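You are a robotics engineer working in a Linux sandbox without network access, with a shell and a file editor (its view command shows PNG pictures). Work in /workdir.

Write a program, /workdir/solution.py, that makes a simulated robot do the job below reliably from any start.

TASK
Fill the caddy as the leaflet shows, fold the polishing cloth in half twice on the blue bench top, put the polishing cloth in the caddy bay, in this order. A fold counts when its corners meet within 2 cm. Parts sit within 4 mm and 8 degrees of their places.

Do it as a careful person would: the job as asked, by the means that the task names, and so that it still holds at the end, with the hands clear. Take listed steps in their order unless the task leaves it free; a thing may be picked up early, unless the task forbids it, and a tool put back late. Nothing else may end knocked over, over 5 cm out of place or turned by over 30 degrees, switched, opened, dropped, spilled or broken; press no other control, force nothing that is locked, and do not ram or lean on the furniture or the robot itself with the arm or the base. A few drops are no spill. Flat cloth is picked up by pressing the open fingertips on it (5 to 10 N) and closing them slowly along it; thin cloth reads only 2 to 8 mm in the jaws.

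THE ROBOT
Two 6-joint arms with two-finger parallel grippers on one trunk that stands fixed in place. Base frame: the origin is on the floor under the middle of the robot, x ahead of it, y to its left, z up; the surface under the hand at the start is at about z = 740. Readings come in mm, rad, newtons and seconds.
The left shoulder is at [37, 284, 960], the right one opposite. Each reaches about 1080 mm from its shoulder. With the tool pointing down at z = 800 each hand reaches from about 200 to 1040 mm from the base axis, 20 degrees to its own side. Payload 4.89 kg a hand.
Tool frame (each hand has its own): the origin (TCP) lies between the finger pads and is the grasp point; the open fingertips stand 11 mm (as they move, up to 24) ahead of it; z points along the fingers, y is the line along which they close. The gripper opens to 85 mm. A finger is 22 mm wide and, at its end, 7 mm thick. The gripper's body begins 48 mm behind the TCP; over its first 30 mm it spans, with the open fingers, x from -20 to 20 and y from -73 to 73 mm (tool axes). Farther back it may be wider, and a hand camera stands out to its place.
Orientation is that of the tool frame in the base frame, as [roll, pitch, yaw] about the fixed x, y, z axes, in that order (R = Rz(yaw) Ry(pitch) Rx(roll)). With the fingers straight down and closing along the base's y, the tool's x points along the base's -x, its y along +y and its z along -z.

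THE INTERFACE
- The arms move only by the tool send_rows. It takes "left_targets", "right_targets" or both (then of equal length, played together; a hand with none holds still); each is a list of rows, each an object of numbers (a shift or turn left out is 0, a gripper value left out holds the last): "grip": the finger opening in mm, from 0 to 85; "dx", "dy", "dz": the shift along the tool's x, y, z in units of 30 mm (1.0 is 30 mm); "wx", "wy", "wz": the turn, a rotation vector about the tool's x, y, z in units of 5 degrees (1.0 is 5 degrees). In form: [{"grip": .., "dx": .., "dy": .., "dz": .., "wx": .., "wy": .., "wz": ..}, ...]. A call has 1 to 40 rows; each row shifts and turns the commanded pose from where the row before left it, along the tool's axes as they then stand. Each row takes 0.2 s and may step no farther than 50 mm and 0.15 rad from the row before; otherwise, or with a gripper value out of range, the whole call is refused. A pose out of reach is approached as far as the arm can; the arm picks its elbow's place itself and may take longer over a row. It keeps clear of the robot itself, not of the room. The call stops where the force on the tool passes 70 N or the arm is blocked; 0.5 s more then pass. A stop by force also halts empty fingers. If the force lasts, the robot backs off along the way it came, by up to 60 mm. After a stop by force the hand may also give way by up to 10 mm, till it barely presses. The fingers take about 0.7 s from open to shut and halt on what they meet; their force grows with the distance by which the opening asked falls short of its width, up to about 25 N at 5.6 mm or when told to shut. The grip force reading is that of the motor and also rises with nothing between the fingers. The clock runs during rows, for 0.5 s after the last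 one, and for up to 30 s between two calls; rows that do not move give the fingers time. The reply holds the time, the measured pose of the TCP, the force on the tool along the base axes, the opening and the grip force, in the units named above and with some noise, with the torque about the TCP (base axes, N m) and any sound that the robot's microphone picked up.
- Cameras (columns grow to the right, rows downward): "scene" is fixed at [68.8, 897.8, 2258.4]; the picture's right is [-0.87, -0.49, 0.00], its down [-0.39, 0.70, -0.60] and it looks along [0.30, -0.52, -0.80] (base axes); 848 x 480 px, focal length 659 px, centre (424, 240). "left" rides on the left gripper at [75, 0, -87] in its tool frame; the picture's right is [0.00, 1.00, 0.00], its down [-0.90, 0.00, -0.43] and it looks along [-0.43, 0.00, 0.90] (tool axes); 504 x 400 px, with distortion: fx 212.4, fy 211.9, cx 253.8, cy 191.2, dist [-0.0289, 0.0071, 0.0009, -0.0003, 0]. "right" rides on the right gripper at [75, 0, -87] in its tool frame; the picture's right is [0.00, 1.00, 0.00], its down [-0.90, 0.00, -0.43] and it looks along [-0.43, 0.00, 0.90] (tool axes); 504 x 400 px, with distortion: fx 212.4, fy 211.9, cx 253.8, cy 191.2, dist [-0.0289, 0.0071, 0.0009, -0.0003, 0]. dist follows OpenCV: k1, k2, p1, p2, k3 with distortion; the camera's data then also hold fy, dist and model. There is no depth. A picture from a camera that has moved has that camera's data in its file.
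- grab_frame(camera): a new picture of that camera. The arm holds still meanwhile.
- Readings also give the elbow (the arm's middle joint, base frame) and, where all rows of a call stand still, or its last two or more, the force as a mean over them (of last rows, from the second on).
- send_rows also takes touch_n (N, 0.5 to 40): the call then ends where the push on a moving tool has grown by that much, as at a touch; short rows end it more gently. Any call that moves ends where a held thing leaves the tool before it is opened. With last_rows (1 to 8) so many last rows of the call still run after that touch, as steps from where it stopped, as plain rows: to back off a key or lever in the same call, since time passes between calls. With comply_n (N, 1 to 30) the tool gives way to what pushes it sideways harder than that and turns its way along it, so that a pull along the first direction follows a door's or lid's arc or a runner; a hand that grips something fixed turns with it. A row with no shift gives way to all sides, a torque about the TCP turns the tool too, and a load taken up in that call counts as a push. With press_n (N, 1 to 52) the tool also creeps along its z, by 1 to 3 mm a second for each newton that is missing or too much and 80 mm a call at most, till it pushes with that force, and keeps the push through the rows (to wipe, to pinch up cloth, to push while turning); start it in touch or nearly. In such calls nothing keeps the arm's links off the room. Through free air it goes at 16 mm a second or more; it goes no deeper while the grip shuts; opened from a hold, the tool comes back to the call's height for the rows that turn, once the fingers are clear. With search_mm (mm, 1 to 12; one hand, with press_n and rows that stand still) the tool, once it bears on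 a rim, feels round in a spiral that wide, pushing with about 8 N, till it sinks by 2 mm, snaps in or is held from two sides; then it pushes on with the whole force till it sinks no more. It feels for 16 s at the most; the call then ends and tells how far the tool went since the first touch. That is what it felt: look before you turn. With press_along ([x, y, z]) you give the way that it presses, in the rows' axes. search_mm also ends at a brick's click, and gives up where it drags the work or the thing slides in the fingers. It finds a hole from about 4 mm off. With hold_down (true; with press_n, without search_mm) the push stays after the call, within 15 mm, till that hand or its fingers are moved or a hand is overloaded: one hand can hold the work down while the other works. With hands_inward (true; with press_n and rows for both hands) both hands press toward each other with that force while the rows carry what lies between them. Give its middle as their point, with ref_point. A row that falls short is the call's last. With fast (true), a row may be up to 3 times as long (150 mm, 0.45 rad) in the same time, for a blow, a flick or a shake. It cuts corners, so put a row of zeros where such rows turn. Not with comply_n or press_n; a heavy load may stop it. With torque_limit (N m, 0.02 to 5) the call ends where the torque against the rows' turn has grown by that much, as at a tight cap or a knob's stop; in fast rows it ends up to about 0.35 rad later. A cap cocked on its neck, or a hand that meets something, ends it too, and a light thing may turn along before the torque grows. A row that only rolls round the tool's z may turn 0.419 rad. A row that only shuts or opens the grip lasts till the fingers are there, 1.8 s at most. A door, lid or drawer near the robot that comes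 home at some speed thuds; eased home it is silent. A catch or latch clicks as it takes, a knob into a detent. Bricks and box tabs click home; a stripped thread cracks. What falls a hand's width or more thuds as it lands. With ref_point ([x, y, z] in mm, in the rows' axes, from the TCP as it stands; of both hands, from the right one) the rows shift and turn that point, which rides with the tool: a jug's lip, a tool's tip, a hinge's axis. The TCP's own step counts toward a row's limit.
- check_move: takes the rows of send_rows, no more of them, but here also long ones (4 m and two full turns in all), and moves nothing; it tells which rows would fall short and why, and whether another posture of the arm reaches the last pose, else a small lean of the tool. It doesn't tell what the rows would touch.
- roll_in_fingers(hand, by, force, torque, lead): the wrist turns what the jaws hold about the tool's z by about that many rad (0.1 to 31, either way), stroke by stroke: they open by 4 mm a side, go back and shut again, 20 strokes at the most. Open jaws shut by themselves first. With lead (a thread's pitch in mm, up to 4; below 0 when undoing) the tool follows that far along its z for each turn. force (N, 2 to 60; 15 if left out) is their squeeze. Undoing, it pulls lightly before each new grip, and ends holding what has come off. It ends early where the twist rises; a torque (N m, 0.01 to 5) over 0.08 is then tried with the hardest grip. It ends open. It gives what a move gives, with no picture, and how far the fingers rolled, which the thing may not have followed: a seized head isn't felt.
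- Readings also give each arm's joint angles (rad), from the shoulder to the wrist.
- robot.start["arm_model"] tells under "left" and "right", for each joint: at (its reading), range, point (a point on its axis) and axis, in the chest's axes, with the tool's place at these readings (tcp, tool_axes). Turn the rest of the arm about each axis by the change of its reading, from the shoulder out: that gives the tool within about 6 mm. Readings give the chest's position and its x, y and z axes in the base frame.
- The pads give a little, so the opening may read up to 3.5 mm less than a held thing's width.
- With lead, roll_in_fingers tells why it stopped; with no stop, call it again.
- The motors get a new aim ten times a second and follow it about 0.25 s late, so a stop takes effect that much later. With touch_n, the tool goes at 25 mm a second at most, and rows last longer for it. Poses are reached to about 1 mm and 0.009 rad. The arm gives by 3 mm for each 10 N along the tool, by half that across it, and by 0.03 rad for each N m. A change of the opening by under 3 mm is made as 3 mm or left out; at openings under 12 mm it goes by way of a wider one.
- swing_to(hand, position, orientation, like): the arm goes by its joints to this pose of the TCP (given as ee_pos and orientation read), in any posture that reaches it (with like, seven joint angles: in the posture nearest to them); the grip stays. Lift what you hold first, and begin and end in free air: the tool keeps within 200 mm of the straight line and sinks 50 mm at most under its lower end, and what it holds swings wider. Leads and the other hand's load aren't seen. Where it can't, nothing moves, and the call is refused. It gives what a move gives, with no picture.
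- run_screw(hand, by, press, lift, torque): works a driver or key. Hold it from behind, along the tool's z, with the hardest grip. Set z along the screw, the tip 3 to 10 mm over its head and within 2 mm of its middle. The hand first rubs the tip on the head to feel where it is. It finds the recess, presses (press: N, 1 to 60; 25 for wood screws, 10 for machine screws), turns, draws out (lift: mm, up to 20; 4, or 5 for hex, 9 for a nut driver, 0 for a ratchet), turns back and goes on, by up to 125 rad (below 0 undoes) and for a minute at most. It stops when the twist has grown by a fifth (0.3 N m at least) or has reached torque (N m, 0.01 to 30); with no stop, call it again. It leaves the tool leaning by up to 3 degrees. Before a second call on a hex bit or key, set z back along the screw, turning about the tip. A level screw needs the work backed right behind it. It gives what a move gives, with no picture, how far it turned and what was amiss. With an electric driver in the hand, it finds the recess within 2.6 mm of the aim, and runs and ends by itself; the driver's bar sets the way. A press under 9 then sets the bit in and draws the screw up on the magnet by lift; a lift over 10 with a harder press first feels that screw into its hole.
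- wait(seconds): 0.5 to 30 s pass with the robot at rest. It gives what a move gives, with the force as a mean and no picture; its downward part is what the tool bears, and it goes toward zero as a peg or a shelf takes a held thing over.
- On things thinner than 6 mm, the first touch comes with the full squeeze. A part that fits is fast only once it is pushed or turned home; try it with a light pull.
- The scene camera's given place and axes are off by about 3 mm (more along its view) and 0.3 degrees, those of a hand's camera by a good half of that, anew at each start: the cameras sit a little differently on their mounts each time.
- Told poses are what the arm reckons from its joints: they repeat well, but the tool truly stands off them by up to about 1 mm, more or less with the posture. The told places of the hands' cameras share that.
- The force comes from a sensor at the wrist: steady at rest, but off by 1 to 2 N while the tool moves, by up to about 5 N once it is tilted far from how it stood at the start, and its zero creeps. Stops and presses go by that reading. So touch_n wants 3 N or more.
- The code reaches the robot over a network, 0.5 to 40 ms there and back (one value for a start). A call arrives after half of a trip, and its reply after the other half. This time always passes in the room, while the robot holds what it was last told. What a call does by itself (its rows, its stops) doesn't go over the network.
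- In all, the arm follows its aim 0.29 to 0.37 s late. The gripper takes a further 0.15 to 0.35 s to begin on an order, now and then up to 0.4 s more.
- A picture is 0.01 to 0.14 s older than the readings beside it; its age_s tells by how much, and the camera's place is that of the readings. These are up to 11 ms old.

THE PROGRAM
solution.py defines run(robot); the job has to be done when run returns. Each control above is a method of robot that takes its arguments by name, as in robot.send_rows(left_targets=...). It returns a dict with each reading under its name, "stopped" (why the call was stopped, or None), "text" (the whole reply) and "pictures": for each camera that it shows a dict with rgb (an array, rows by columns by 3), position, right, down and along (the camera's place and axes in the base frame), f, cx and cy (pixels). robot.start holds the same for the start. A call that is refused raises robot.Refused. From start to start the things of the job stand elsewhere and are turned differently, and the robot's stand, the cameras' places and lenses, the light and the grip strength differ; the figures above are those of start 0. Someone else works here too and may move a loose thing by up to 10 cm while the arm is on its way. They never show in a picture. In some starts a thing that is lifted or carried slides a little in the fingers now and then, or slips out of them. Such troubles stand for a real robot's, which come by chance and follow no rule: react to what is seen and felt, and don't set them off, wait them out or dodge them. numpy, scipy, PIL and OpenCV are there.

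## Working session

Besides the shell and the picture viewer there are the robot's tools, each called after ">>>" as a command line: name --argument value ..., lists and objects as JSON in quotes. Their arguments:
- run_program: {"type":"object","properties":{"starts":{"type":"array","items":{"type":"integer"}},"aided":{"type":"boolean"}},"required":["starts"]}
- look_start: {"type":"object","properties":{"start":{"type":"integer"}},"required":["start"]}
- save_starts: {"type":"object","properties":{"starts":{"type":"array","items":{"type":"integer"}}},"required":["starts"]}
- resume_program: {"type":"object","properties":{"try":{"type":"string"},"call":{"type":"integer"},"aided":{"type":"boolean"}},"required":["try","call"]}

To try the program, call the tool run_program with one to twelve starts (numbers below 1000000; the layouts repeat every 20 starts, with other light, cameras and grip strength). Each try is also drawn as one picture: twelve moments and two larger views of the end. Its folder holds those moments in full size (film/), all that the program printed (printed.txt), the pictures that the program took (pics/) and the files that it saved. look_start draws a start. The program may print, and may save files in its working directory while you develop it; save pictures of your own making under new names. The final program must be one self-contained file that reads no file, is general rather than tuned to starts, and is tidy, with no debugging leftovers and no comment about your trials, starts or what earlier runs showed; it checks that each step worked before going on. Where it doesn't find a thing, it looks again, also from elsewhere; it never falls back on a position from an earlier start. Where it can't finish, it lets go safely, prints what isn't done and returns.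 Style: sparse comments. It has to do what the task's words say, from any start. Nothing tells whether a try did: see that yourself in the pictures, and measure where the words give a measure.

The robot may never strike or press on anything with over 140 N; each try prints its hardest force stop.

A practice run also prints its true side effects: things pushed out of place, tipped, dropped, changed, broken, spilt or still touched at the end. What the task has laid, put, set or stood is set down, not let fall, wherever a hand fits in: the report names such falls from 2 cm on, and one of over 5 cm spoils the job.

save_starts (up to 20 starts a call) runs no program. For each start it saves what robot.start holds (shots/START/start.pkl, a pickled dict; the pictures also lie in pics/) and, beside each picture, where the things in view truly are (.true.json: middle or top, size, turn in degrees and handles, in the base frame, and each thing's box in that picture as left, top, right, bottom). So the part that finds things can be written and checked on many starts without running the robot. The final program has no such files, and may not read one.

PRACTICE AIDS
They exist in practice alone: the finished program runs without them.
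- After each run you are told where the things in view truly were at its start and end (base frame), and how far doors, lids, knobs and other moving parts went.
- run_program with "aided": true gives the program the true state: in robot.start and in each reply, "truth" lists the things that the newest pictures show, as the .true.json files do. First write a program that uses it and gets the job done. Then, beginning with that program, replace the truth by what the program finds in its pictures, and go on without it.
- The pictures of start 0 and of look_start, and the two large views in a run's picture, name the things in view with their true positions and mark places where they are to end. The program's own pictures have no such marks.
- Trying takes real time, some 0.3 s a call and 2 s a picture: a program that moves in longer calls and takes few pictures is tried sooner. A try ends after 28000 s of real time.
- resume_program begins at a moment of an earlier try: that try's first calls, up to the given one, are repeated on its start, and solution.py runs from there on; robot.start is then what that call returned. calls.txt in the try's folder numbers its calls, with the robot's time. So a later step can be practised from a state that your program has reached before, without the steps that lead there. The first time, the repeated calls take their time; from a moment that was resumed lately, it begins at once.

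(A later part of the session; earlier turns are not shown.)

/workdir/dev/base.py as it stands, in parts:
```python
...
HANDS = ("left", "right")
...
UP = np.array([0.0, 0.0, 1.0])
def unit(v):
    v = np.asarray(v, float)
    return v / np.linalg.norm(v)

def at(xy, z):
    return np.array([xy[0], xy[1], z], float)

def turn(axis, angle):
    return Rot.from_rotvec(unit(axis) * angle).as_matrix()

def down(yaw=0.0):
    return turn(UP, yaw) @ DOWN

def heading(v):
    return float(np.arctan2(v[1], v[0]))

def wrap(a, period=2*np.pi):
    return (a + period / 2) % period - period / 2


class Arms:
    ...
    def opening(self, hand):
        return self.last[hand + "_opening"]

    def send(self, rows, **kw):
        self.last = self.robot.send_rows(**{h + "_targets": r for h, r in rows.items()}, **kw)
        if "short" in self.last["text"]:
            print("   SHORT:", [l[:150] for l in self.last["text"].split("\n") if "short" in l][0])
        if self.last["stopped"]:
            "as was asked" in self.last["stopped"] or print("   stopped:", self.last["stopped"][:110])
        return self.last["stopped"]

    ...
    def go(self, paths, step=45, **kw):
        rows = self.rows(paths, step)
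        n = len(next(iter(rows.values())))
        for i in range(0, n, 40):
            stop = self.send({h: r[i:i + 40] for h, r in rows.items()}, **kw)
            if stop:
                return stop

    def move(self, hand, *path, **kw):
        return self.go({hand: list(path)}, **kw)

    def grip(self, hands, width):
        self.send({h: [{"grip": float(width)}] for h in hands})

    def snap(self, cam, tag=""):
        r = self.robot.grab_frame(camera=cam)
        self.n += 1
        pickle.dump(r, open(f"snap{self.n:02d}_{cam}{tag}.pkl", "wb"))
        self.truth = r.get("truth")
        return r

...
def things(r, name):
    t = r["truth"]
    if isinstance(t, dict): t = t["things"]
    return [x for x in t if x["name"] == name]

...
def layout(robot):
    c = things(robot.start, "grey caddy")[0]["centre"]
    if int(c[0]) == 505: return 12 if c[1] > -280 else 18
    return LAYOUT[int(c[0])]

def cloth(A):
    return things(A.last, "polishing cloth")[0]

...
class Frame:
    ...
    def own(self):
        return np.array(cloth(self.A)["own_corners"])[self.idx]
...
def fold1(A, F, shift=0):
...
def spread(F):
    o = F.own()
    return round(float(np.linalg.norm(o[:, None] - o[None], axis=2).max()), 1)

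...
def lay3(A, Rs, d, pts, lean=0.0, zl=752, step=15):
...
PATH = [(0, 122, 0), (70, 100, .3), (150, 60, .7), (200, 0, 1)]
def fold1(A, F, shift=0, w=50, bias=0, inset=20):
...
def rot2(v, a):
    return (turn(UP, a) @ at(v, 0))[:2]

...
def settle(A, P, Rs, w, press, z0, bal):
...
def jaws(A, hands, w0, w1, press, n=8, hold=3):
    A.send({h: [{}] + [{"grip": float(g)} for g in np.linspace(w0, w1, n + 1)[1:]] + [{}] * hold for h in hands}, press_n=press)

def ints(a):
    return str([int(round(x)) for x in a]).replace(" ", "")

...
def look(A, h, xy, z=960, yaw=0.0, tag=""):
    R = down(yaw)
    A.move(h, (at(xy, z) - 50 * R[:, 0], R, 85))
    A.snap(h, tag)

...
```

View /workdir/v/s.png

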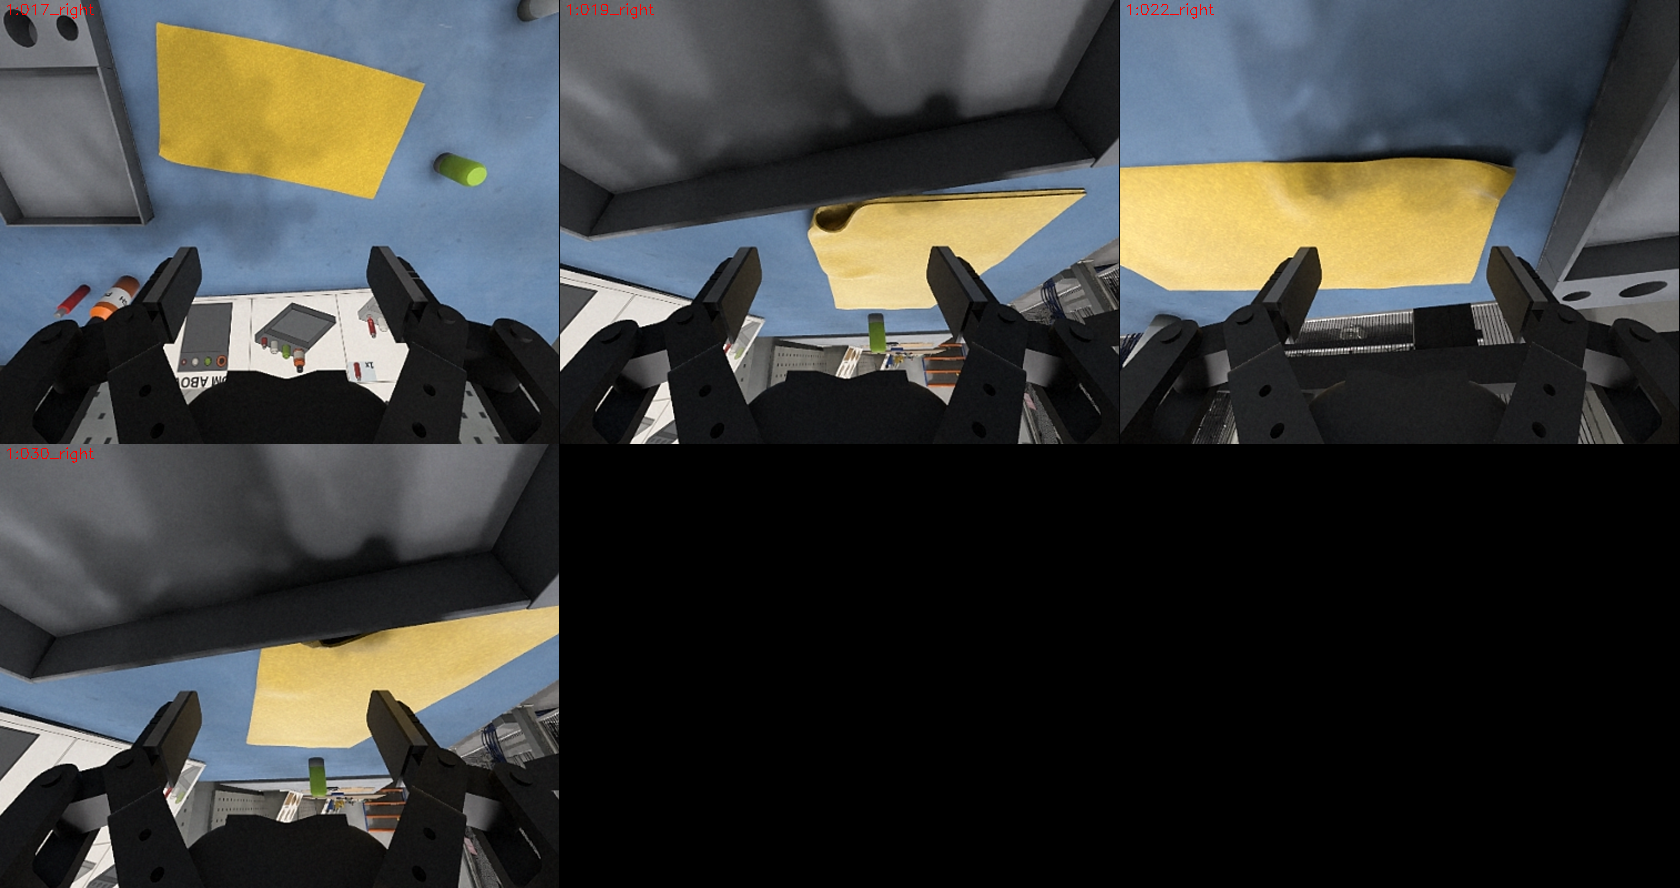

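```bash
cd /workdir
cat >> dev/base.py <<'EOF'

def feasible(A, paths):
    rows = A.rows(paths, 400, 1.0)
    r = A.robot.check_move(**{h + "_targets": x for h, x in rows.items()})
    bad = [str(r[k])[:90] for k in r if "fall short" in k]
    if bad: print("  no:", bad[0])
    return not bad

def park(A):
    A.go({h: [(at([450, 330 * s], 980), down(0), 85)] for h, s in zip(HANDS, (1, -1))})

def relf(F, tag, a, b):
    o = F.own(); o = o - [*o[:, :2].mean(0), 740]
    print(tag, "a", ints(o[:, :2] @ a), "b", ints(o[:, :2] @ b), "z", ints(o[:, 2]), "S", int(spread(F)), "top", int(cloth(F.A)["top_z"]) - 740)

def foldA(A, F, to, s, w=50, bias=0, inset=20):
    # fold line along u; lay toward s*v
    u, v = F.u, F.v
    NL, NR, FL, FR = F.c
    d = s * v
    pn, pf = (NL + NR) / 2 + inset * u + bias * v, (FL + FR) / 2 - inset * u + bias * v
    R = down(heading(u))
    for near, far, tilt in [("right", "left", 0), ("left", "right", 0), ("right", "left", 0.2), ("left", "right", 0.2)]:
        P = {near: pn, far: pf}; Rs = {near: R, far: R @ turn([0, 1, 0], -tilt)}
        sh = to - F.m
        if feasible(A, {h: [(at(P[h], 860), Rs[h]), (at(P[h], 760), Rs[h]), (at(P[h] + sh - 95 * d, 925), Rs[h]), (at(P[h] + sh + 90 * d, 770), turn(np.cross(UP, at(d, 0)), .5) @ Rs[h])] for h in HANDS}): break
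    A.go({h: [(at(P[h], 860), Rs[h], w)] for h in P})
    settle(A, P, Rs, w, 7, 740, 0)
    jaws(A, HANDS, w, 0, 7)
    print("A", s, near, tilt, [A.opening(h) for h in (near, far)], end=" ")
    A.go({h: [(at(P[h], 800), Rs[h]), (at(P[h] + sh, 925), Rs[h]), (at(P[h] + sh - 95 * d, 925), Rs[h])] for h in HANDS}, step=15)
    E = lay3(A, Rs, d, [(0, 135, 0), (60, 115, .3), (130, 60, .7), (175, 0, 1)], 0.5, zl=749)
    A.grip(HANDS, 20)
    A.go({h: [(E[h][0] - 35 * E[h][1][:, 2], E[h][1]), (E[h][0] + 100 * UP, Rs[h])] for h in HANDS}, step=20)
    relf(F, "fold1", u, d)
    park(A)

def foldB(A, F, e1, s, w=74, bias=-6, skew=0, tilt=8, off=54, press=7, lean=0.35, path=PATH):
    o = F.own()[:, :2]
    u = unit(o[2] + o[3] - o[0] - o[1]); v = rot2(u, np.pi / 2); yaw = heading(u)
    e1 = v * np.sign(v @ e1); d = s * u
    c = o.mean(0) + 77 * e1 + bias * d
    T = turn([0, 1, 0], -np.radians(tilt))
    S = {"left": 1, "right": -1}
    Rs = {h: down(yaw - S[h] * np.pi / 2) @ T for h in HANDS}
    P = {h: c + S[h] * (off * v + skew * u) for h in HANDS}
    A.go({h: [(at(c + 2 * (P[h] - c), 870), Rs[h], w), (at(P[h], 840), Rs[h], w)] for h in HANDS})
    settle(A, P, Rs, w, press, 745, 0)
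    jaws(A, HANDS, w, 0, press)
    D = F.own()[:, :2] - o
    print("B", s, [A.opening(h) for h in HANDS], "along", ints(D @ d), "across", ints(D @ e1))
    A.snap("left", "pinch"); A.snap("right", "pinch")
    A.go({h: [(at(P[h], 800), Rs[h]), (at(P[h], 915), Rs[h]), (at(P[h] - 130 * d, 915), Rs[h])] for h in HANDS}, step=15)
    E = lay3(A, Rs, d, path, lean)
    A.grip(HANDS, 25)
    A.go({h: [(E[h][0] - 40 * E[h][1][:, 2], E[h][1]), (E[h][0] + 110 * UP, Rs[h])] for h in HANDS}, step=15)
    relf(F, "fold2", e1, d)
    park(A)
    return e1, d

def carryB(A, F, a, b, depth=110, side=70, w=80, press=8, h="right"):
    # closes along a; the long flap lies toward -a and holds O
    O = F.own()[:, :2].mean(0)
    g = O + depth * a + side * b
    R = down(wrap(heading(b), np.pi))
    look(A, h, O + 80 * a + 80 * b, 920, wrap(heading(b), np.pi), "stack")
    settle(A, {h: g}, {h: R}, w, press, 752, 0)
    jaws(A, [h], w, 0, press)
    A.snap(h, "cpinch")
    A.move(h, (at(g, 800), R), (at(g, 900), R), step=15)
    print(A.opening(h), end=" "); relf(F, "hang", a, b)
    cad = things(A.robot.start, "grey caddy")[0]; y = np.radians(cad["yaw"])
    bay = np.array(cad["centre"][:2]) + rot2([0, -32.5], y)
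    da = wrap(y - heading(a), np.pi / 2)
    a, b, R = rot2(a, da), rot2(b, da), turn(UP, da) @ R
    g = bay + (depth - 79) * a + (side - 78) * b
    L = depth - 40
    A.move(h, (at(g - L * a, 930), R), (at(g - L * a, 810 + L), R), step=25)
    A.snap(h, "over")
    E = lay3(A, {h: R}, a, [(0, L, 0), (0.3 * L, 0.85 * L, 0), (0.8 * L, 0.5 * L, 0), (L + 8, 20, 0), (L, 2, 0)], 0, zl=756)[h]
    A.move(h, (E[0] - 20 * UP, R), step=3, touch_n=3)
    A.send({h: [{}] * 3}, press_n=press)
    A.snap(h, "down")
    jaws(A, [h], 8, w + 3, press, hold=1)
    A.move(h, (at(E[0], 880), R))
    print(cloth(A)["lies_open"], end=" "); relf(F, "carried", a, b)
    look(A, h, bay, 920, heading(-R[:, 0]), "end")
EOF
cat > dev/exp14.py <<'EOF'
def run(robot):
    A = Arms(robot); F = Frame(A)
    V = {0: 0, 1: 1, 10: 2, 13: 3, 6: 4, 9: 5, 12: 6, 17: 7}[layout(robot)]
    xe = things(A.last, "blue bench top")[0]["top"][0] - 340
    s1, s2, k = (1, -1)[V % 2], (1, -1)[V // 2 % 2], V // 4
    park(A)
    foldA(A, F, np.array([xe + 200, F.m[1]]), s1, bias=-1.5 - 2 * s1)
    e1, e2 = foldB(A, F, s1 * F.v, s2)
    print("near spine", 2 - k)
    carryB(A, F, *((e2, e1), (e1, e2))[k])
EOF
cat dev/base.py dev/exp14.py > solution.py
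```

```text
(no output)
```

>>> run_program --starts '[0,1,10,13,6,9,12,17]' --aided true

```text
start 0: the program ran to its end; ended at 99 s after 44 calls; force stops 0; side effects: none; picture: runs/015_start0/film.png
truly, at the start (base frame, mm): grey caddy middle [621.0, -315.0, 755.0], turned -143.0 degrees; polish bottle middle [828.0, -213.0, 789.0], turned -179.0 degrees; felt dauber middle [582.0, 395.0, 772.0], turned 178.0 degrees; felt dauber middle [685.0, 239.0, 772.0], turned -124.0 degrees; hole gauge middle [882.0, -277.0, 771.0], turned 75.0 degrees; polishing cloth middle [644.0, 53.0, 741.0], its own corners [[527.0, 245.0, 741.0], [455.0, -65.0, 741.0], [761.0, -134.0, 741.0], [834.0, 170.0, 742.0]], 99% lying open; blue bench top top [770.0, 0.0, 740.0], turned 90.0 degrees; caddy bay top [601.0, -290.0, 744.0], turned 37.0 degrees
truly, at the end (base frame, mm): grey caddy middle [621.0, -315.0, 755.0], turned -143.0 degrees; polish bottle middle [828.0, -213.0, 789.0], turned -179.0 degrees; felt dauber middle [582.0, 395.0, 772.0], turned 178.0 degrees; felt dauber middle [685.0, 239.0, 772.0], turned -124.0 degrees; hole gauge middle [882.0, -277.0, 771.0], turned 75.0 degrees; polishing cloth middle [586.0, -282.0, 752.0], its own corners [[487.0, -254.0, 748.0], [490.0, -267.0, 750.0], [484.0, -264.0, 745.0], [484.0, -258.0, 747.0]], 24% lying open; blue bench top top [770.0, 0.0, 740.0], turned 90.0 degrees; caddy bay top [601.0, -290.0, 744.0], turned 37.0 degrees; leaflet middle [971.0, 0.0, 873.0], turned -91.0 degrees
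A 1 right 0 [2.4, 2.4] fold1 a [-159,-158,158,159] b [0,-3,1,2] z [1,2,1,3] S 318 top 14
B 1 [8.8, 5.2] along [28,27,-36,-35] across [5,6,-1,-2]
fold2 a [-2,-3,3,2] b [-3,-1,-1,5] z [4,6,2,1] S 9 top 23
near spine 2
8.8 hang a [-2,-8,0,10] b [0,-4,0,4] z [32,50,20,11] S 44 top 165
0.24 carried a [-5,7,-4,1] b [5,-1,0,-4] z [8,10,7,5] S 13 top 43

start 1: the program ran to its end; ended at 101 s after 44 calls; force stops 0; side effects: none; picture: runs/015_start1/film.png
truly, at the start (base frame, mm): grey caddy middle [595.0, -242.0, 755.0], turned 90.0 degrees; polish bottle middle [866.0, -219.0, 789.0], turned -121.0 degrees; felt dauber middle [648.0, 289.0, 772.0], turned 149.0 degrees; felt dauber middle [473.0, 336.0, 772.0], turned -162.0 degrees; hole gauge middle [878.0, -306.0, 771.0], turned -102.0 degrees; polishing cloth middle [689.0, 65.0, 741.0], its own corners [[569.0, 255.0, 741.0], [502.0, -56.0, 741.0], [809.0, -120.0, 741.0], [877.0, 185.0, 742.0]], 99% lying open; blue bench top top [770.0, 0.0, 740.0], turned 90.0 degrees; caddy bay top [627.0, -242.0, 744.0], turned -90.0 degrees
truly, at the end (base frame, mm): grey caddy middle [595.0, -242.0, 755.0], turned 90.0 degrees; polish bottle middle [866.0, -219.0, 789.0], turned -121.0 degrees; felt dauber middle [648.0, 289.0, 772.0], turned 149.0 degrees; felt dauber middle [473.0, 336.0, 772.0], turned -162.0 degrees; hole gauge middle [878.0, -306.0, 771.0], turned -102.0 degrees; polishing cloth middle [614.0, -237.0, 753.0], its own corners [[548.0, -162.0, 752.0], [546.0, -165.0, 747.0], [589.0, -165.0, 745.0], [595.0, -174.0, 747.0]], 22% lying open; blue bench top top [770.0, 0.0, 740.0], turned 90.0 degrees; caddy bay top [627.0, -242.0, 744.0], turned -90.0 degrees; leaflet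 middle [981.0, 61.0, 873.0], turned -86.0 degrees
A -1 right 0 [6.0, 4.8] fold1 a [-160,-157,158,158] b [-2,-1,-1,3] z [3,1,3,1] S 318 top 7
B 1 [4.3, 4.3] along [30,30,-34,-29] across [10,10,8,7]
fold2 a [7,4,-9,-2] b [-5,-1,11,-5] z [5,3,1,1] S 22 top 22
near spine 2
12.5 hang a [-8,-5,9,3] b [-4,-1,4,1] z [52,46,19,25] S 38 top 164
0.22 carried a [-21,-23,25,19] b [-4,-1,7,-1] z [12,7,7,5] S 49 top 30

start 10: the program ran to its end; ended at 113 s after 44 calls; force stops 0; side effects: none; picture: runs/015_start10/film.png
truly, at the start (base frame, mm): grey caddy middle [582.0, -380.0, 755.0], turned -29.0 degrees; polish bottle middle [780.0, -424.0, 789.0], turned -14.0 degrees; felt dauber middle [636.0, 333.0, 772.0], turned 163.0 degrees; felt dauber middle [789.0, 242.0, 772.0], turned -28.0 degrees; hole gauge middle [770.0, -254.0, 771.0], turned -159.0 degrees; polishing cloth middle [587.0, 38.0, 741.0], its own corners [[486.0, 239.0, 741.0], [388.0, -63.0, 741.0], [688.0, -158.0, 741.0], [786.0, 139.0, 742.0]], 99% lying open; blue bench top top [720.0, -50.0, 740.0], turned 90.0 degrees; caddy bay top [566.0, -408.0, 744.0], turned 151.0 degrees; leaflet middle [935.0, -33.0, 873.0], turned -95.0 degrees
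truly, at the end (base frame, mm): grey caddy middle [582.0, -380.0, 755.0], turned -29.0 degrees; polish bottle middle [780.0, -424.0, 789.0], turned -14.0 degrees; felt dauber middle [636.0, 333.0, 772.0], turned 163.0 degrees; felt dauber middle [789.0, 242.0, 772.0], turned -28.0 degrees; hole gauge middle [770.0, -254.0, 771.0], turned -159.0 degrees; polishing cloth middle [552.0, -419.0, 753.0], its own corners [[584.0, -510.0, 745.0], [583.0, -465.0, 745.0], [557.0, -514.0, 745.0], [587.0, -509.0, 746.0]], 23% lying open; blue bench top top [720.0, -50.0, 740.0], turned 90.0 degrees; caddy bay top [566.0, -408.0, 744.0], turned 151.0 degrees
A 1 right 0 [2.2, 2.2] fold1 a [-159,-158,158,159] b [1,0,0,-1] z [1,2,1,3] S 318 top 15
B -1 [8.1, 3.7] along [-35,-35,27,28] across [0,-1,4,5]
fold2 a [11,-10,10,-11] b [-9,16,-7,1] z [1,1,2,3] S 32 top 44
near spine 2
5.2 hang a [5,13,-3,-15] b [0,21,1,-23] z [37,16,40,64] S 71 top 164
0.23 carried a [-11,12,-13,11] b [-6,33,-4,-23] z [5,5,6,5] S 55 top 40

start 13: the program ran to its end; ended at 101 s after 44 calls; force stops 0; side effects: none; picture: runs/015_start13/film.png
truly, at the start (base frame, mm): grey caddy middle [558.0, -399.0, 755.0], turned 39.0 degrees; polish bottle middle [814.0, -303.0, 789.0], turned 77.0 degrees; felt dauber middle [646.0, 218.0, 772.0], turned -90.0 degrees; felt dauber middle [720.0, 272.0, 772.0], turned -116.0 degrees; hole gauge middle [790.0, -239.0, 771.0], turned -109.0 degrees; polishing cloth middle [604.0, 25.0, 741.0], its own corners [[479.0, 212.0, 741.0], [420.0, -101.0, 741.0], [729.0, -157.0, 741.0], [789.0, 150.0, 742.0]], 99% lying open; blue bench top top [720.0, -50.0, 740.0], turned 90.0 degrees; caddy bay top [578.0, -424.0, 744.0], turned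 -141.0 degrees; leaflet middle [949.0, -46.0, 873.0], turned -92.0 degrees
truly, at the end (base frame, mm): grey caddy middle [558.0, -399.0, 755.0], turned 39.0 degrees; polish bottle middle [814.0, -303.0, 789.0], turned 77.0 degrees; felt dauber middle [646.0, 218.0, 772.0], turned -90.0 degrees; felt dauber middle [720.0, 272.0, 772.0], turned -116.0 degrees; hole gauge middle [790.0, -239.0, 771.0], turned -109.0 degrees; polishing cloth middle [586.0, -427.0, 756.0], its own corners [[673.0, -416.0, 745.0], [669.0, -414.0, 747.0], [685.0, -443.0, 745.0], [687.0, -446.0, 747.0]], 21% lying open; blue bench top top [720.0, -50.0, 740.0], turned 90.0 degrees; caddy bay top [578.0, -424.0, 744.0], turned -141.0 degrees
A -1 right 0 [2.4, 5.6] fold1 a [-160,-157,158,158] b [-1,1,-2,2] z [3,1,3,1] S 318 top 8
B -1 [11.2, 7.1] along [-33,-33,22,23] across [1,1,6,4]
fold2 a [-5,1,2,2] b [11,0,-6,-5] z [1,2,6,3] S 18 top 24
near spine 2
6.4 hang a [6,4,-10,0] b [-7,-5,18,-5] z [35,41,51,42] S 33 top 174
0.21 carried a [14,18,-18,-14] b [-4,-3,4,3] z [5,7,7,5] S 36 top 48

start 6: the program ran to its end; ended at 104 s after 44 calls; force stops 0; side effects: none; picture: runs/015_start6/film.png
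truly, at the start (base frame, mm): grey caddy middle [447.0, -310.0, 755.0], turned -89.0 degrees; polish bottle middle [712.0, -260.0, 789.0], turned 13.0 degrees; felt dauber middle [549.0, 336.0, 772.0], turned 166.0 degrees; felt dauber middle [614.0, 239.0, 772.0], turned -87.0 degrees; hole gauge middle [621.0, -276.0, 771.0], turned -91.0 degrees; polishing cloth middle [553.0, 57.0, 741.0], its own corners [[442.0, 253.0, 741.0], [360.0, -55.0, 741.0], [664.0, -133.0, 741.0], [746.0, 168.0, 742.0]], 99% lying open; blue bench top top [620.0, 0.0, 740.0], turned 90.0 degrees; caddy bay top [414.0, -311.0, 744.0], turned 91.0 degrees; leaflet middle [851.0, 86.0, 873.0], turned -89.0 degrees
truly, at the end (base frame, mm): grey caddy middle [447.0, -310.0, 755.0], turned -89.0 degrees; polish bottle middle [712.0, -260.0, 789.0], turned 13.0 degrees; felt dauber middle [549.0, 336.0, 772.0], turned 166.0 degrees; felt dauber middle [614.0, 239.0, 772.0], turned -87.0 degrees; hole gauge middle [621.0, -276.0, 771.0], turned -91.0 degrees; polishing cloth middle [414.0, -314.0, 751.0], its own corners [[333.0, -389.0, 748.0], [344.0, -395.0, 750.0], [346.0, -380.0, 745.0], [338.0, -386.0, 746.0]], 25% lying open; blue bench top top [620.0, 0.0, 740.0], turned 90.0 degrees; caddy bay top [414.0, -311.0, 744.0], turned 91.0 degrees
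A 1 right 0 [2.4, 2.4] fold1 a [-159,-158,158,159] b [3,0,-2,-1] z [1,2,1,3] S 318 top 14
B 1 [3.1, 4.9] along [33,40,-36,-37] across [-4,-7,0,-1]
fold2 a [-1,-10,6,4] b [-7,8,-5,3] z [3,5,2,1] S 21 top 24
near spine 1
8.0 hang a [-8,-13,9,12] b [-5,1,-1,5] z [56,56,33,26] S 39 top 171
0.25 carried a [-1,-8,2,7] b [-7,4,-2,6] z [8,10,6,5] S 16 top 32

start 9: the program ran to its end; ended at 105 s after 44 calls; force stops 0; side effects: none; picture: runs/015_start9/film.png
truly, at the start (base frame, mm): grey caddy middle [482.0, -293.0, 755.0], turned -84.0 degrees; polish bottle middle [691.0, -334.0, 789.0], turned 14.0 degrees; felt dauber middle [458.0, 276.0, 772.0], turned -20.0 degrees; felt dauber middle [711.0, 218.0, 772.0], turned 33.0 degrees; hole gauge middle [718.0, -420.0, 771.0], turned 155.0 degrees; polishing cloth middle [602.0, 13.0, 741.0], its own corners [[479.0, 201.0, 741.0], [417.0, -110.0, 741.0], [724.0, -170.0, 741.0], [790.0, 135.0, 742.0]], 99% lying open; blue bench top top [670.0, -50.0, 740.0], turned 90.0 degrees; caddy bay top [450.0, -296.0, 744.0], turned 96.0 degrees; leaflet middle [874.0, -103.0, 873.0], turned -88.0 degrees
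truly, at the end (base frame, mm): grey caddy middle [482.0, -293.0, 755.0], turned -84.0 degrees; polish bottle middle [691.0, -334.0, 789.0], turned 14.0 degrees; felt dauber middle [458.0, 276.0, 772.0], turned -20.0 degrees; felt dauber middle [711.0, 218.0, 772.0], turned 33.0 degrees; hole gauge middle [718.0, -420.0, 771.0], turned 155.0 degrees; polishing cloth middle [448.0, -292.0, 753.0], its own corners [[379.0, -228.0, 747.0], [359.0, -238.0, 747.0], [357.0, -231.0, 745.0], [405.0, -276.0, 748.0]], 24% lying open; blue bench top top [670.0, -50.0, 740.0], turned 90.0 degrees; caddy bay top [450.0, -296.0, 744.0], turned 96.0 degrees; leaflet middle [871.0, -114.0, 873.0], turned -86.0 degrees
A -1 right 0 [5.2, 5.6] fold1 a [-160,-157,158,158] b [-1,1,-2,3] z [3,1,3,1] S 318 top 11
B 1 [4.8, 6.9] along [44,33,-37,-33] across [-2,3,-4,-6]
fold2 a [-14,9,1,3] b [18,-9,-1,-9] z [2,4,1,3] S 35 top 33
near spine 1
9.7 hang a [-4,-5,12,-3] b [19,-7,1,-13] z [47,57,33,47] S 32 top 172
0.24 carried a [-15,-7,36,-14] b [6,-15,26,-17] z [7,7,8,5] S 65 top 37

start 12: the program ran to its end; ended at 104 s after 44 calls; force stops 0; side effects: none; picture: runs/015_start12/film.png
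truly, at the start (base frame, mm): grey caddy middle [505.0, -255.0, 755.0], turned -19.0 degrees; polish bottle middle [760.0, -222.0, 789.0], turned 37.0 degrees; felt dauber middle [748.0, 405.0, 772.0], turned 113.0 degrees; felt dauber middle [432.0, 440.0, 772.0], turned 121.0 degrees; hole gauge middle [693.0, -194.0, 771.0], turned 157.0 degrees; polishing cloth middle [508.0, 136.0, 741.0], its own corners [[351.0, 296.0, 741.0], [351.0, -22.0, 741.0], [665.0, -20.0, 741.0], [667.0, 293.0, 742.0]], 97% lying open; blue bench top top [620.0, 50.0, 740.0], turned 90.0 degrees; caddy bay top [494.0, -285.0, 744.0], turned 161.0 degrees; leaflet middle [859.0, 50.0, 873.0], turned -90.0 degrees
truly, at the end (base frame, mm): grey caddy middle [505.0, -255.0, 755.0], turned -19.0 degrees; polish bottle middle [760.0, -222.0, 789.0], turned 37.0 degrees; felt dauber middle [748.0, 405.0, 772.0], turned 113.0 degrees; felt dauber middle [432.0, 440.0, 772.0], turned 121.0 degrees; hole gauge middle [693.0, -194.0, 771.0], turned 157.0 degrees; polishing cloth middle [491.0, -300.0, 751.0], its own corners [[546.0, -392.0, 745.0], [522.0, -392.0, 745.0], [543.0, -389.0, 749.0], [551.0, -389.0, 745.0]], 25% lying open; caddy bay top [494.0, -285.0, 744.0], turned 161.0 degrees
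A 1 right 0 [2.4, 2.4] fold1 a [-159,-158,158,159] b [1,-1,0,0] z [1,2,1,3] S 318 top 14
B -1 [3.6, 4.0] along [-38,-38,27,27] across [0,0,2,2]
fold2 a [0,-7,9,-1] b [-3,15,-10,-1] z [1,1,1,5] S 29 top 19
near spine 1
6.0 hang a [3,4,1,-7] b [-5,17,-8,-3] z [52,35,62,63] S 37 top 167
0.25 carried a [0,-7,5,2] b [-6,17,-9,-2] z [5,5,5,9] S 29 top 31

start 17: the program ran to its end; ended at 98 s after 44 calls; force stops 0; side effects: none; picture: runs/015_start17/film.png
truly, at the start (base frame, mm): grey caddy middle [449.0, -342.0, 755.0], turned -79.0 degrees; polish bottle middle [678.0, -411.0, 789.0], turned -29.0 degrees; felt dauber middle [630.0, 234.0, 772.0], turned 22.0 degrees; felt dauber middle [702.0, 299.0, 772.0], turned -156.0 degrees; hole gauge middle [697.0, -191.0, 771.0], turned -159.0 degrees; polishing cloth middle [525.0, -1.0, 741.0], its own corners [[403.0, 188.0, 741.0], [338.0, -123.0, 741.0], [646.0, -185.0, 741.0], [712.0, 121.0, 742.0]], 99% lying open; blue bench top top [620.0, -50.0, 740.0], turned 90.0 degrees; caddy bay top [417.0, -348.0, 744.0], turned 101.0 degrees; leaflet middle [844.0, -66.0, 873.0], turned -93.0 degrees
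truly, at the end (base frame, mm): grey caddy middle [449.0, -342.0, 755.0], turned -79.0 degrees; polish bottle middle [678.0, -411.0, 789.0], turned -29.0 degrees; felt dauber middle [630.0, 234.0, 772.0], turned 22.0 degrees; felt dauber middle [702.0, 299.0, 772.0], turned -156.0 degrees; hole gauge middle [697.0, -191.0, 771.0], turned -159.0 degrees; polishing cloth middle [416.0, -334.0, 752.0], its own corners [[469.0, -236.0, 745.0], [479.0, -247.0, 748.0], [476.0, -261.0, 748.0], [470.0, -258.0, 751.0]], 24% lying open; blue bench top top [620.0, -50.0, 740.0], turned 90.0 degrees; caddy bay top [417.0, -348.0, 744.0], turned 101.0 degrees
A -1 right 0 [2.4, 2.4] fold1 a [-160,-156,158,158] b [-1,2,-3,2] z [3,1,3,1] S 318 top 9
B -1 [8.5, 6.1] along [-35,-35,25,23] across [0,0,13,12]
fold2 a [-14,-9,10,13] b [10,-1,-5,-4] z [1,2,7,3] S 30 top 27
near spine 1
5.1 hang a [9,5,-14,0] b [7,-4,1,-4] z [16,34,56,55] S 46 top 170
0.24 carried a [-15,-2,7,11] b [2,-6,5,0] z [5,8,11,8] S 26 top 43
```

```bash
cd /workdir
cat >> dev/base.py <<'EOF'

def foldR(A, F, to, s, w=50, inset=20):
    # fold line along v, turned a quarter in the air; lay toward s*v
    u, v = F.u, F.v
    NL, NR, FL, FR = F.c
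    yaw = heading(u); S = {"left": 1, "right": -1}
    Rs = {"left": down(yaw - np.pi / 2), "right": down(yaw - np.pi / 2)}
    P = {"left": (NL + FL) / 2 - inset * v, "right": (NR + FR) / 2 + inset * v}
    A.go({h: [(at(P[h], 860), Rs[h], w)] for h in P})
    settle(A, P, Rs, w, 7, 740, 0)
    jaws(A, HANDS, w, 0, 7)
    print("R", s, [A.opening(h) for h in HANDS], end=" ")
    d = s * v
    A.go({h: [(at(P[h], 800), Rs[h])] + [(at(F.m + k * (to - 95 * d - F.m) + rot2(P[h] - F.m, k * np.pi / 2), 925), turn(UP, k * np.pi / 2) @ Rs[h]) for k in np.linspace(0, 1, 10)] for h in HANDS}, step=18)
    Rs = {h: turn(UP, np.pi / 2) @ Rs[h] for h in HANDS}
    E = lay3(A, Rs, d, [(0, 135, 0), (60, 115, .3), (130, 60, .7), (175, 0, 1)], 0.5, zl=749)
    A.grip(HANDS, 20)
    A.go({h: [(E[h][0] - 35 * E[h][1][:, 2], E[h][1]), (E[h][0] + 100 * UP, Rs[h])] for h in HANDS}, step=20)
    F.idx = [F.idx[i] for i in (2, 0, 3, 1)]
    relf(F, "fold1", u, d)
    park(A)

def foldB(A, F, e1, s, w=78, bias=0, tilt=8, off=54, press=7, lean=0.75, path=PATH, back=170):
    o = F.own()[:, :2]
    u = unit(o[2] + o[3] - o[0] - o[1]); v = rot2(u, np.pi / 2); yaw = heading(u)
    e1 = v * np.sign(v @ e1); d = s * u
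    c = o.mean(0) + 77 * e1 + bias * d
    T = turn([0, 1, 0], -np.radians(tilt))
    S = {"left": 1, "right": -1}
    Rs = {h: down(yaw - S[h] * np.pi / 2) @ T for h in HANDS}
    P = {h: c + S[h] * off * v for h in HANDS}
    A.go({h: [(at(c + 2 * (P[h] - c), 870), Rs[h], w), (at(P[h], 840), Rs[h], w)] for h in HANDS})
    settle(A, P, Rs, w, press, 745, 0)
    jaws(A, HANDS, w, 0, press)
    D = F.own()[:, :2] - o
    print("B", s, [A.opening(h) for h in HANDS], "along", ints(D @ d), "across", ints(D @ e1))
    A.snap("left", "pinch"); A.snap("right", "pinch")
    A.go({h: [(at(P[h], 800), Rs[h]), (at(P[h], 915), Rs[h]), (at(P[h] - back * d, 915), Rs[h])] for h in HANDS}, step=15)
    print([A.opening(h) for h in HANDS], end=" "); relf(F, "up", e1, d)
    A.snap("left", "up"); A.snap("right", "up")
    E = lay3(A, Rs, d, path, lean)
    A.snap("left", "laid"); A.snap("right", "laid")
    A.grip(HANDS, 18)
    A.go({h: [(E[h][0] - 45 * E[h][1][:, 2], E[h][1]), (E[h][0] + 110 * UP, Rs[h])] for h in HANDS}, step=15)
    relf(F, "fold2", e1, d)
    park(A)
    return e1, d

def carryC(A, F, a, b, depth=110, side=70, w=78, press=8, h="right"):
    O = F.own()[:, :2].mean(0)
    g = O + depth * a + side * b
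    R = down(wrap(heading(b), np.pi))
    look(A, h, O + 80 * a + 80 * b, 920, wrap(heading(b), np.pi), "stack")
    settle(A, {h: g}, {h: R}, w, press, 752, 0)
    jaws(A, [h], w, 0, press)
    A.snap(h, "cpinch")
    A.move(h, (at(g, 800), R), (at(g, 900), R), step=15)
    print(A.opening(h), end=" "); relf(F, "hang", a, b)
    cad = things(A.robot.start, "grey caddy")[0]; y = np.radians(cad["yaw"])
    bay = np.array(cad["centre"][:2]) + rot2([0, -32.5], y)
    da = min((wrap(y + k * np.pi / 2 - heading(a)) for k in (0, 1, 2)), key=abs)
    a, b, R = rot2(a, da), rot2(b, da), turn(UP, da) @ R
    g = bay + (depth - 79) * a + (side - 78) * b
    A.move(h, (at(g - 170 * a, 930), R), (at(g - 170 * a, 870), R), step=25)
    A.snap(h, "over")
    E = lay3(A, {h: R}, a, [(0, 90, 0), (50, 55, 0), (110, 40, 0), (160, 30, 0), (185, 15, 0), (170, 2, 0)], 0, zl=756, step=10)[h]
    A.move(h, (E[0] - 20 * UP, R), step=3, touch_n=3)
    A.send({h: [{}] * 3}, press_n=press)
    A.snap(h, "down")
    jaws(A, [h], 8, w + 3, press, hold=1)
    A.move(h, (at(E[0], 880), R))
    print(cloth(A)["lies_open"], end=" "); relf(F, "carried", a, b)
    look(A, h, bay, 920, heading(-R[:, 0]), "end")
EOF
cat > dev/exp15.py <<'EOF'
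def run(robot):
    A = Arms(robot); F = Frame(A)
    V = {14: 0, 8: 1, 10: 2, 13: 3, 6: 4, 9: 5, 11: 6, 17: 7}[layout(robot)]
    xe = things(A.last, "blue bench top")[0]["top"][0] - 340
    s1, side = (1, -1)[V % 2], (45, 70)[V // 2 % 2]
    park(A)
    if V < 4: foldA(A, F, np.array([xe + 200, F.m[1]]), s1, bias=-1.5)
    else: foldR(A, F, np.array([xe + 200, F.m[1]]), s1)
    e1, e2 = foldB(A, F, s1 * F.v, -1)
    print("side", side)
    carryC(A, F, e1, e2, side=side)
EOF
cat dev/base.py dev/exp15.py > solution.py
```

```text
(no output)
```

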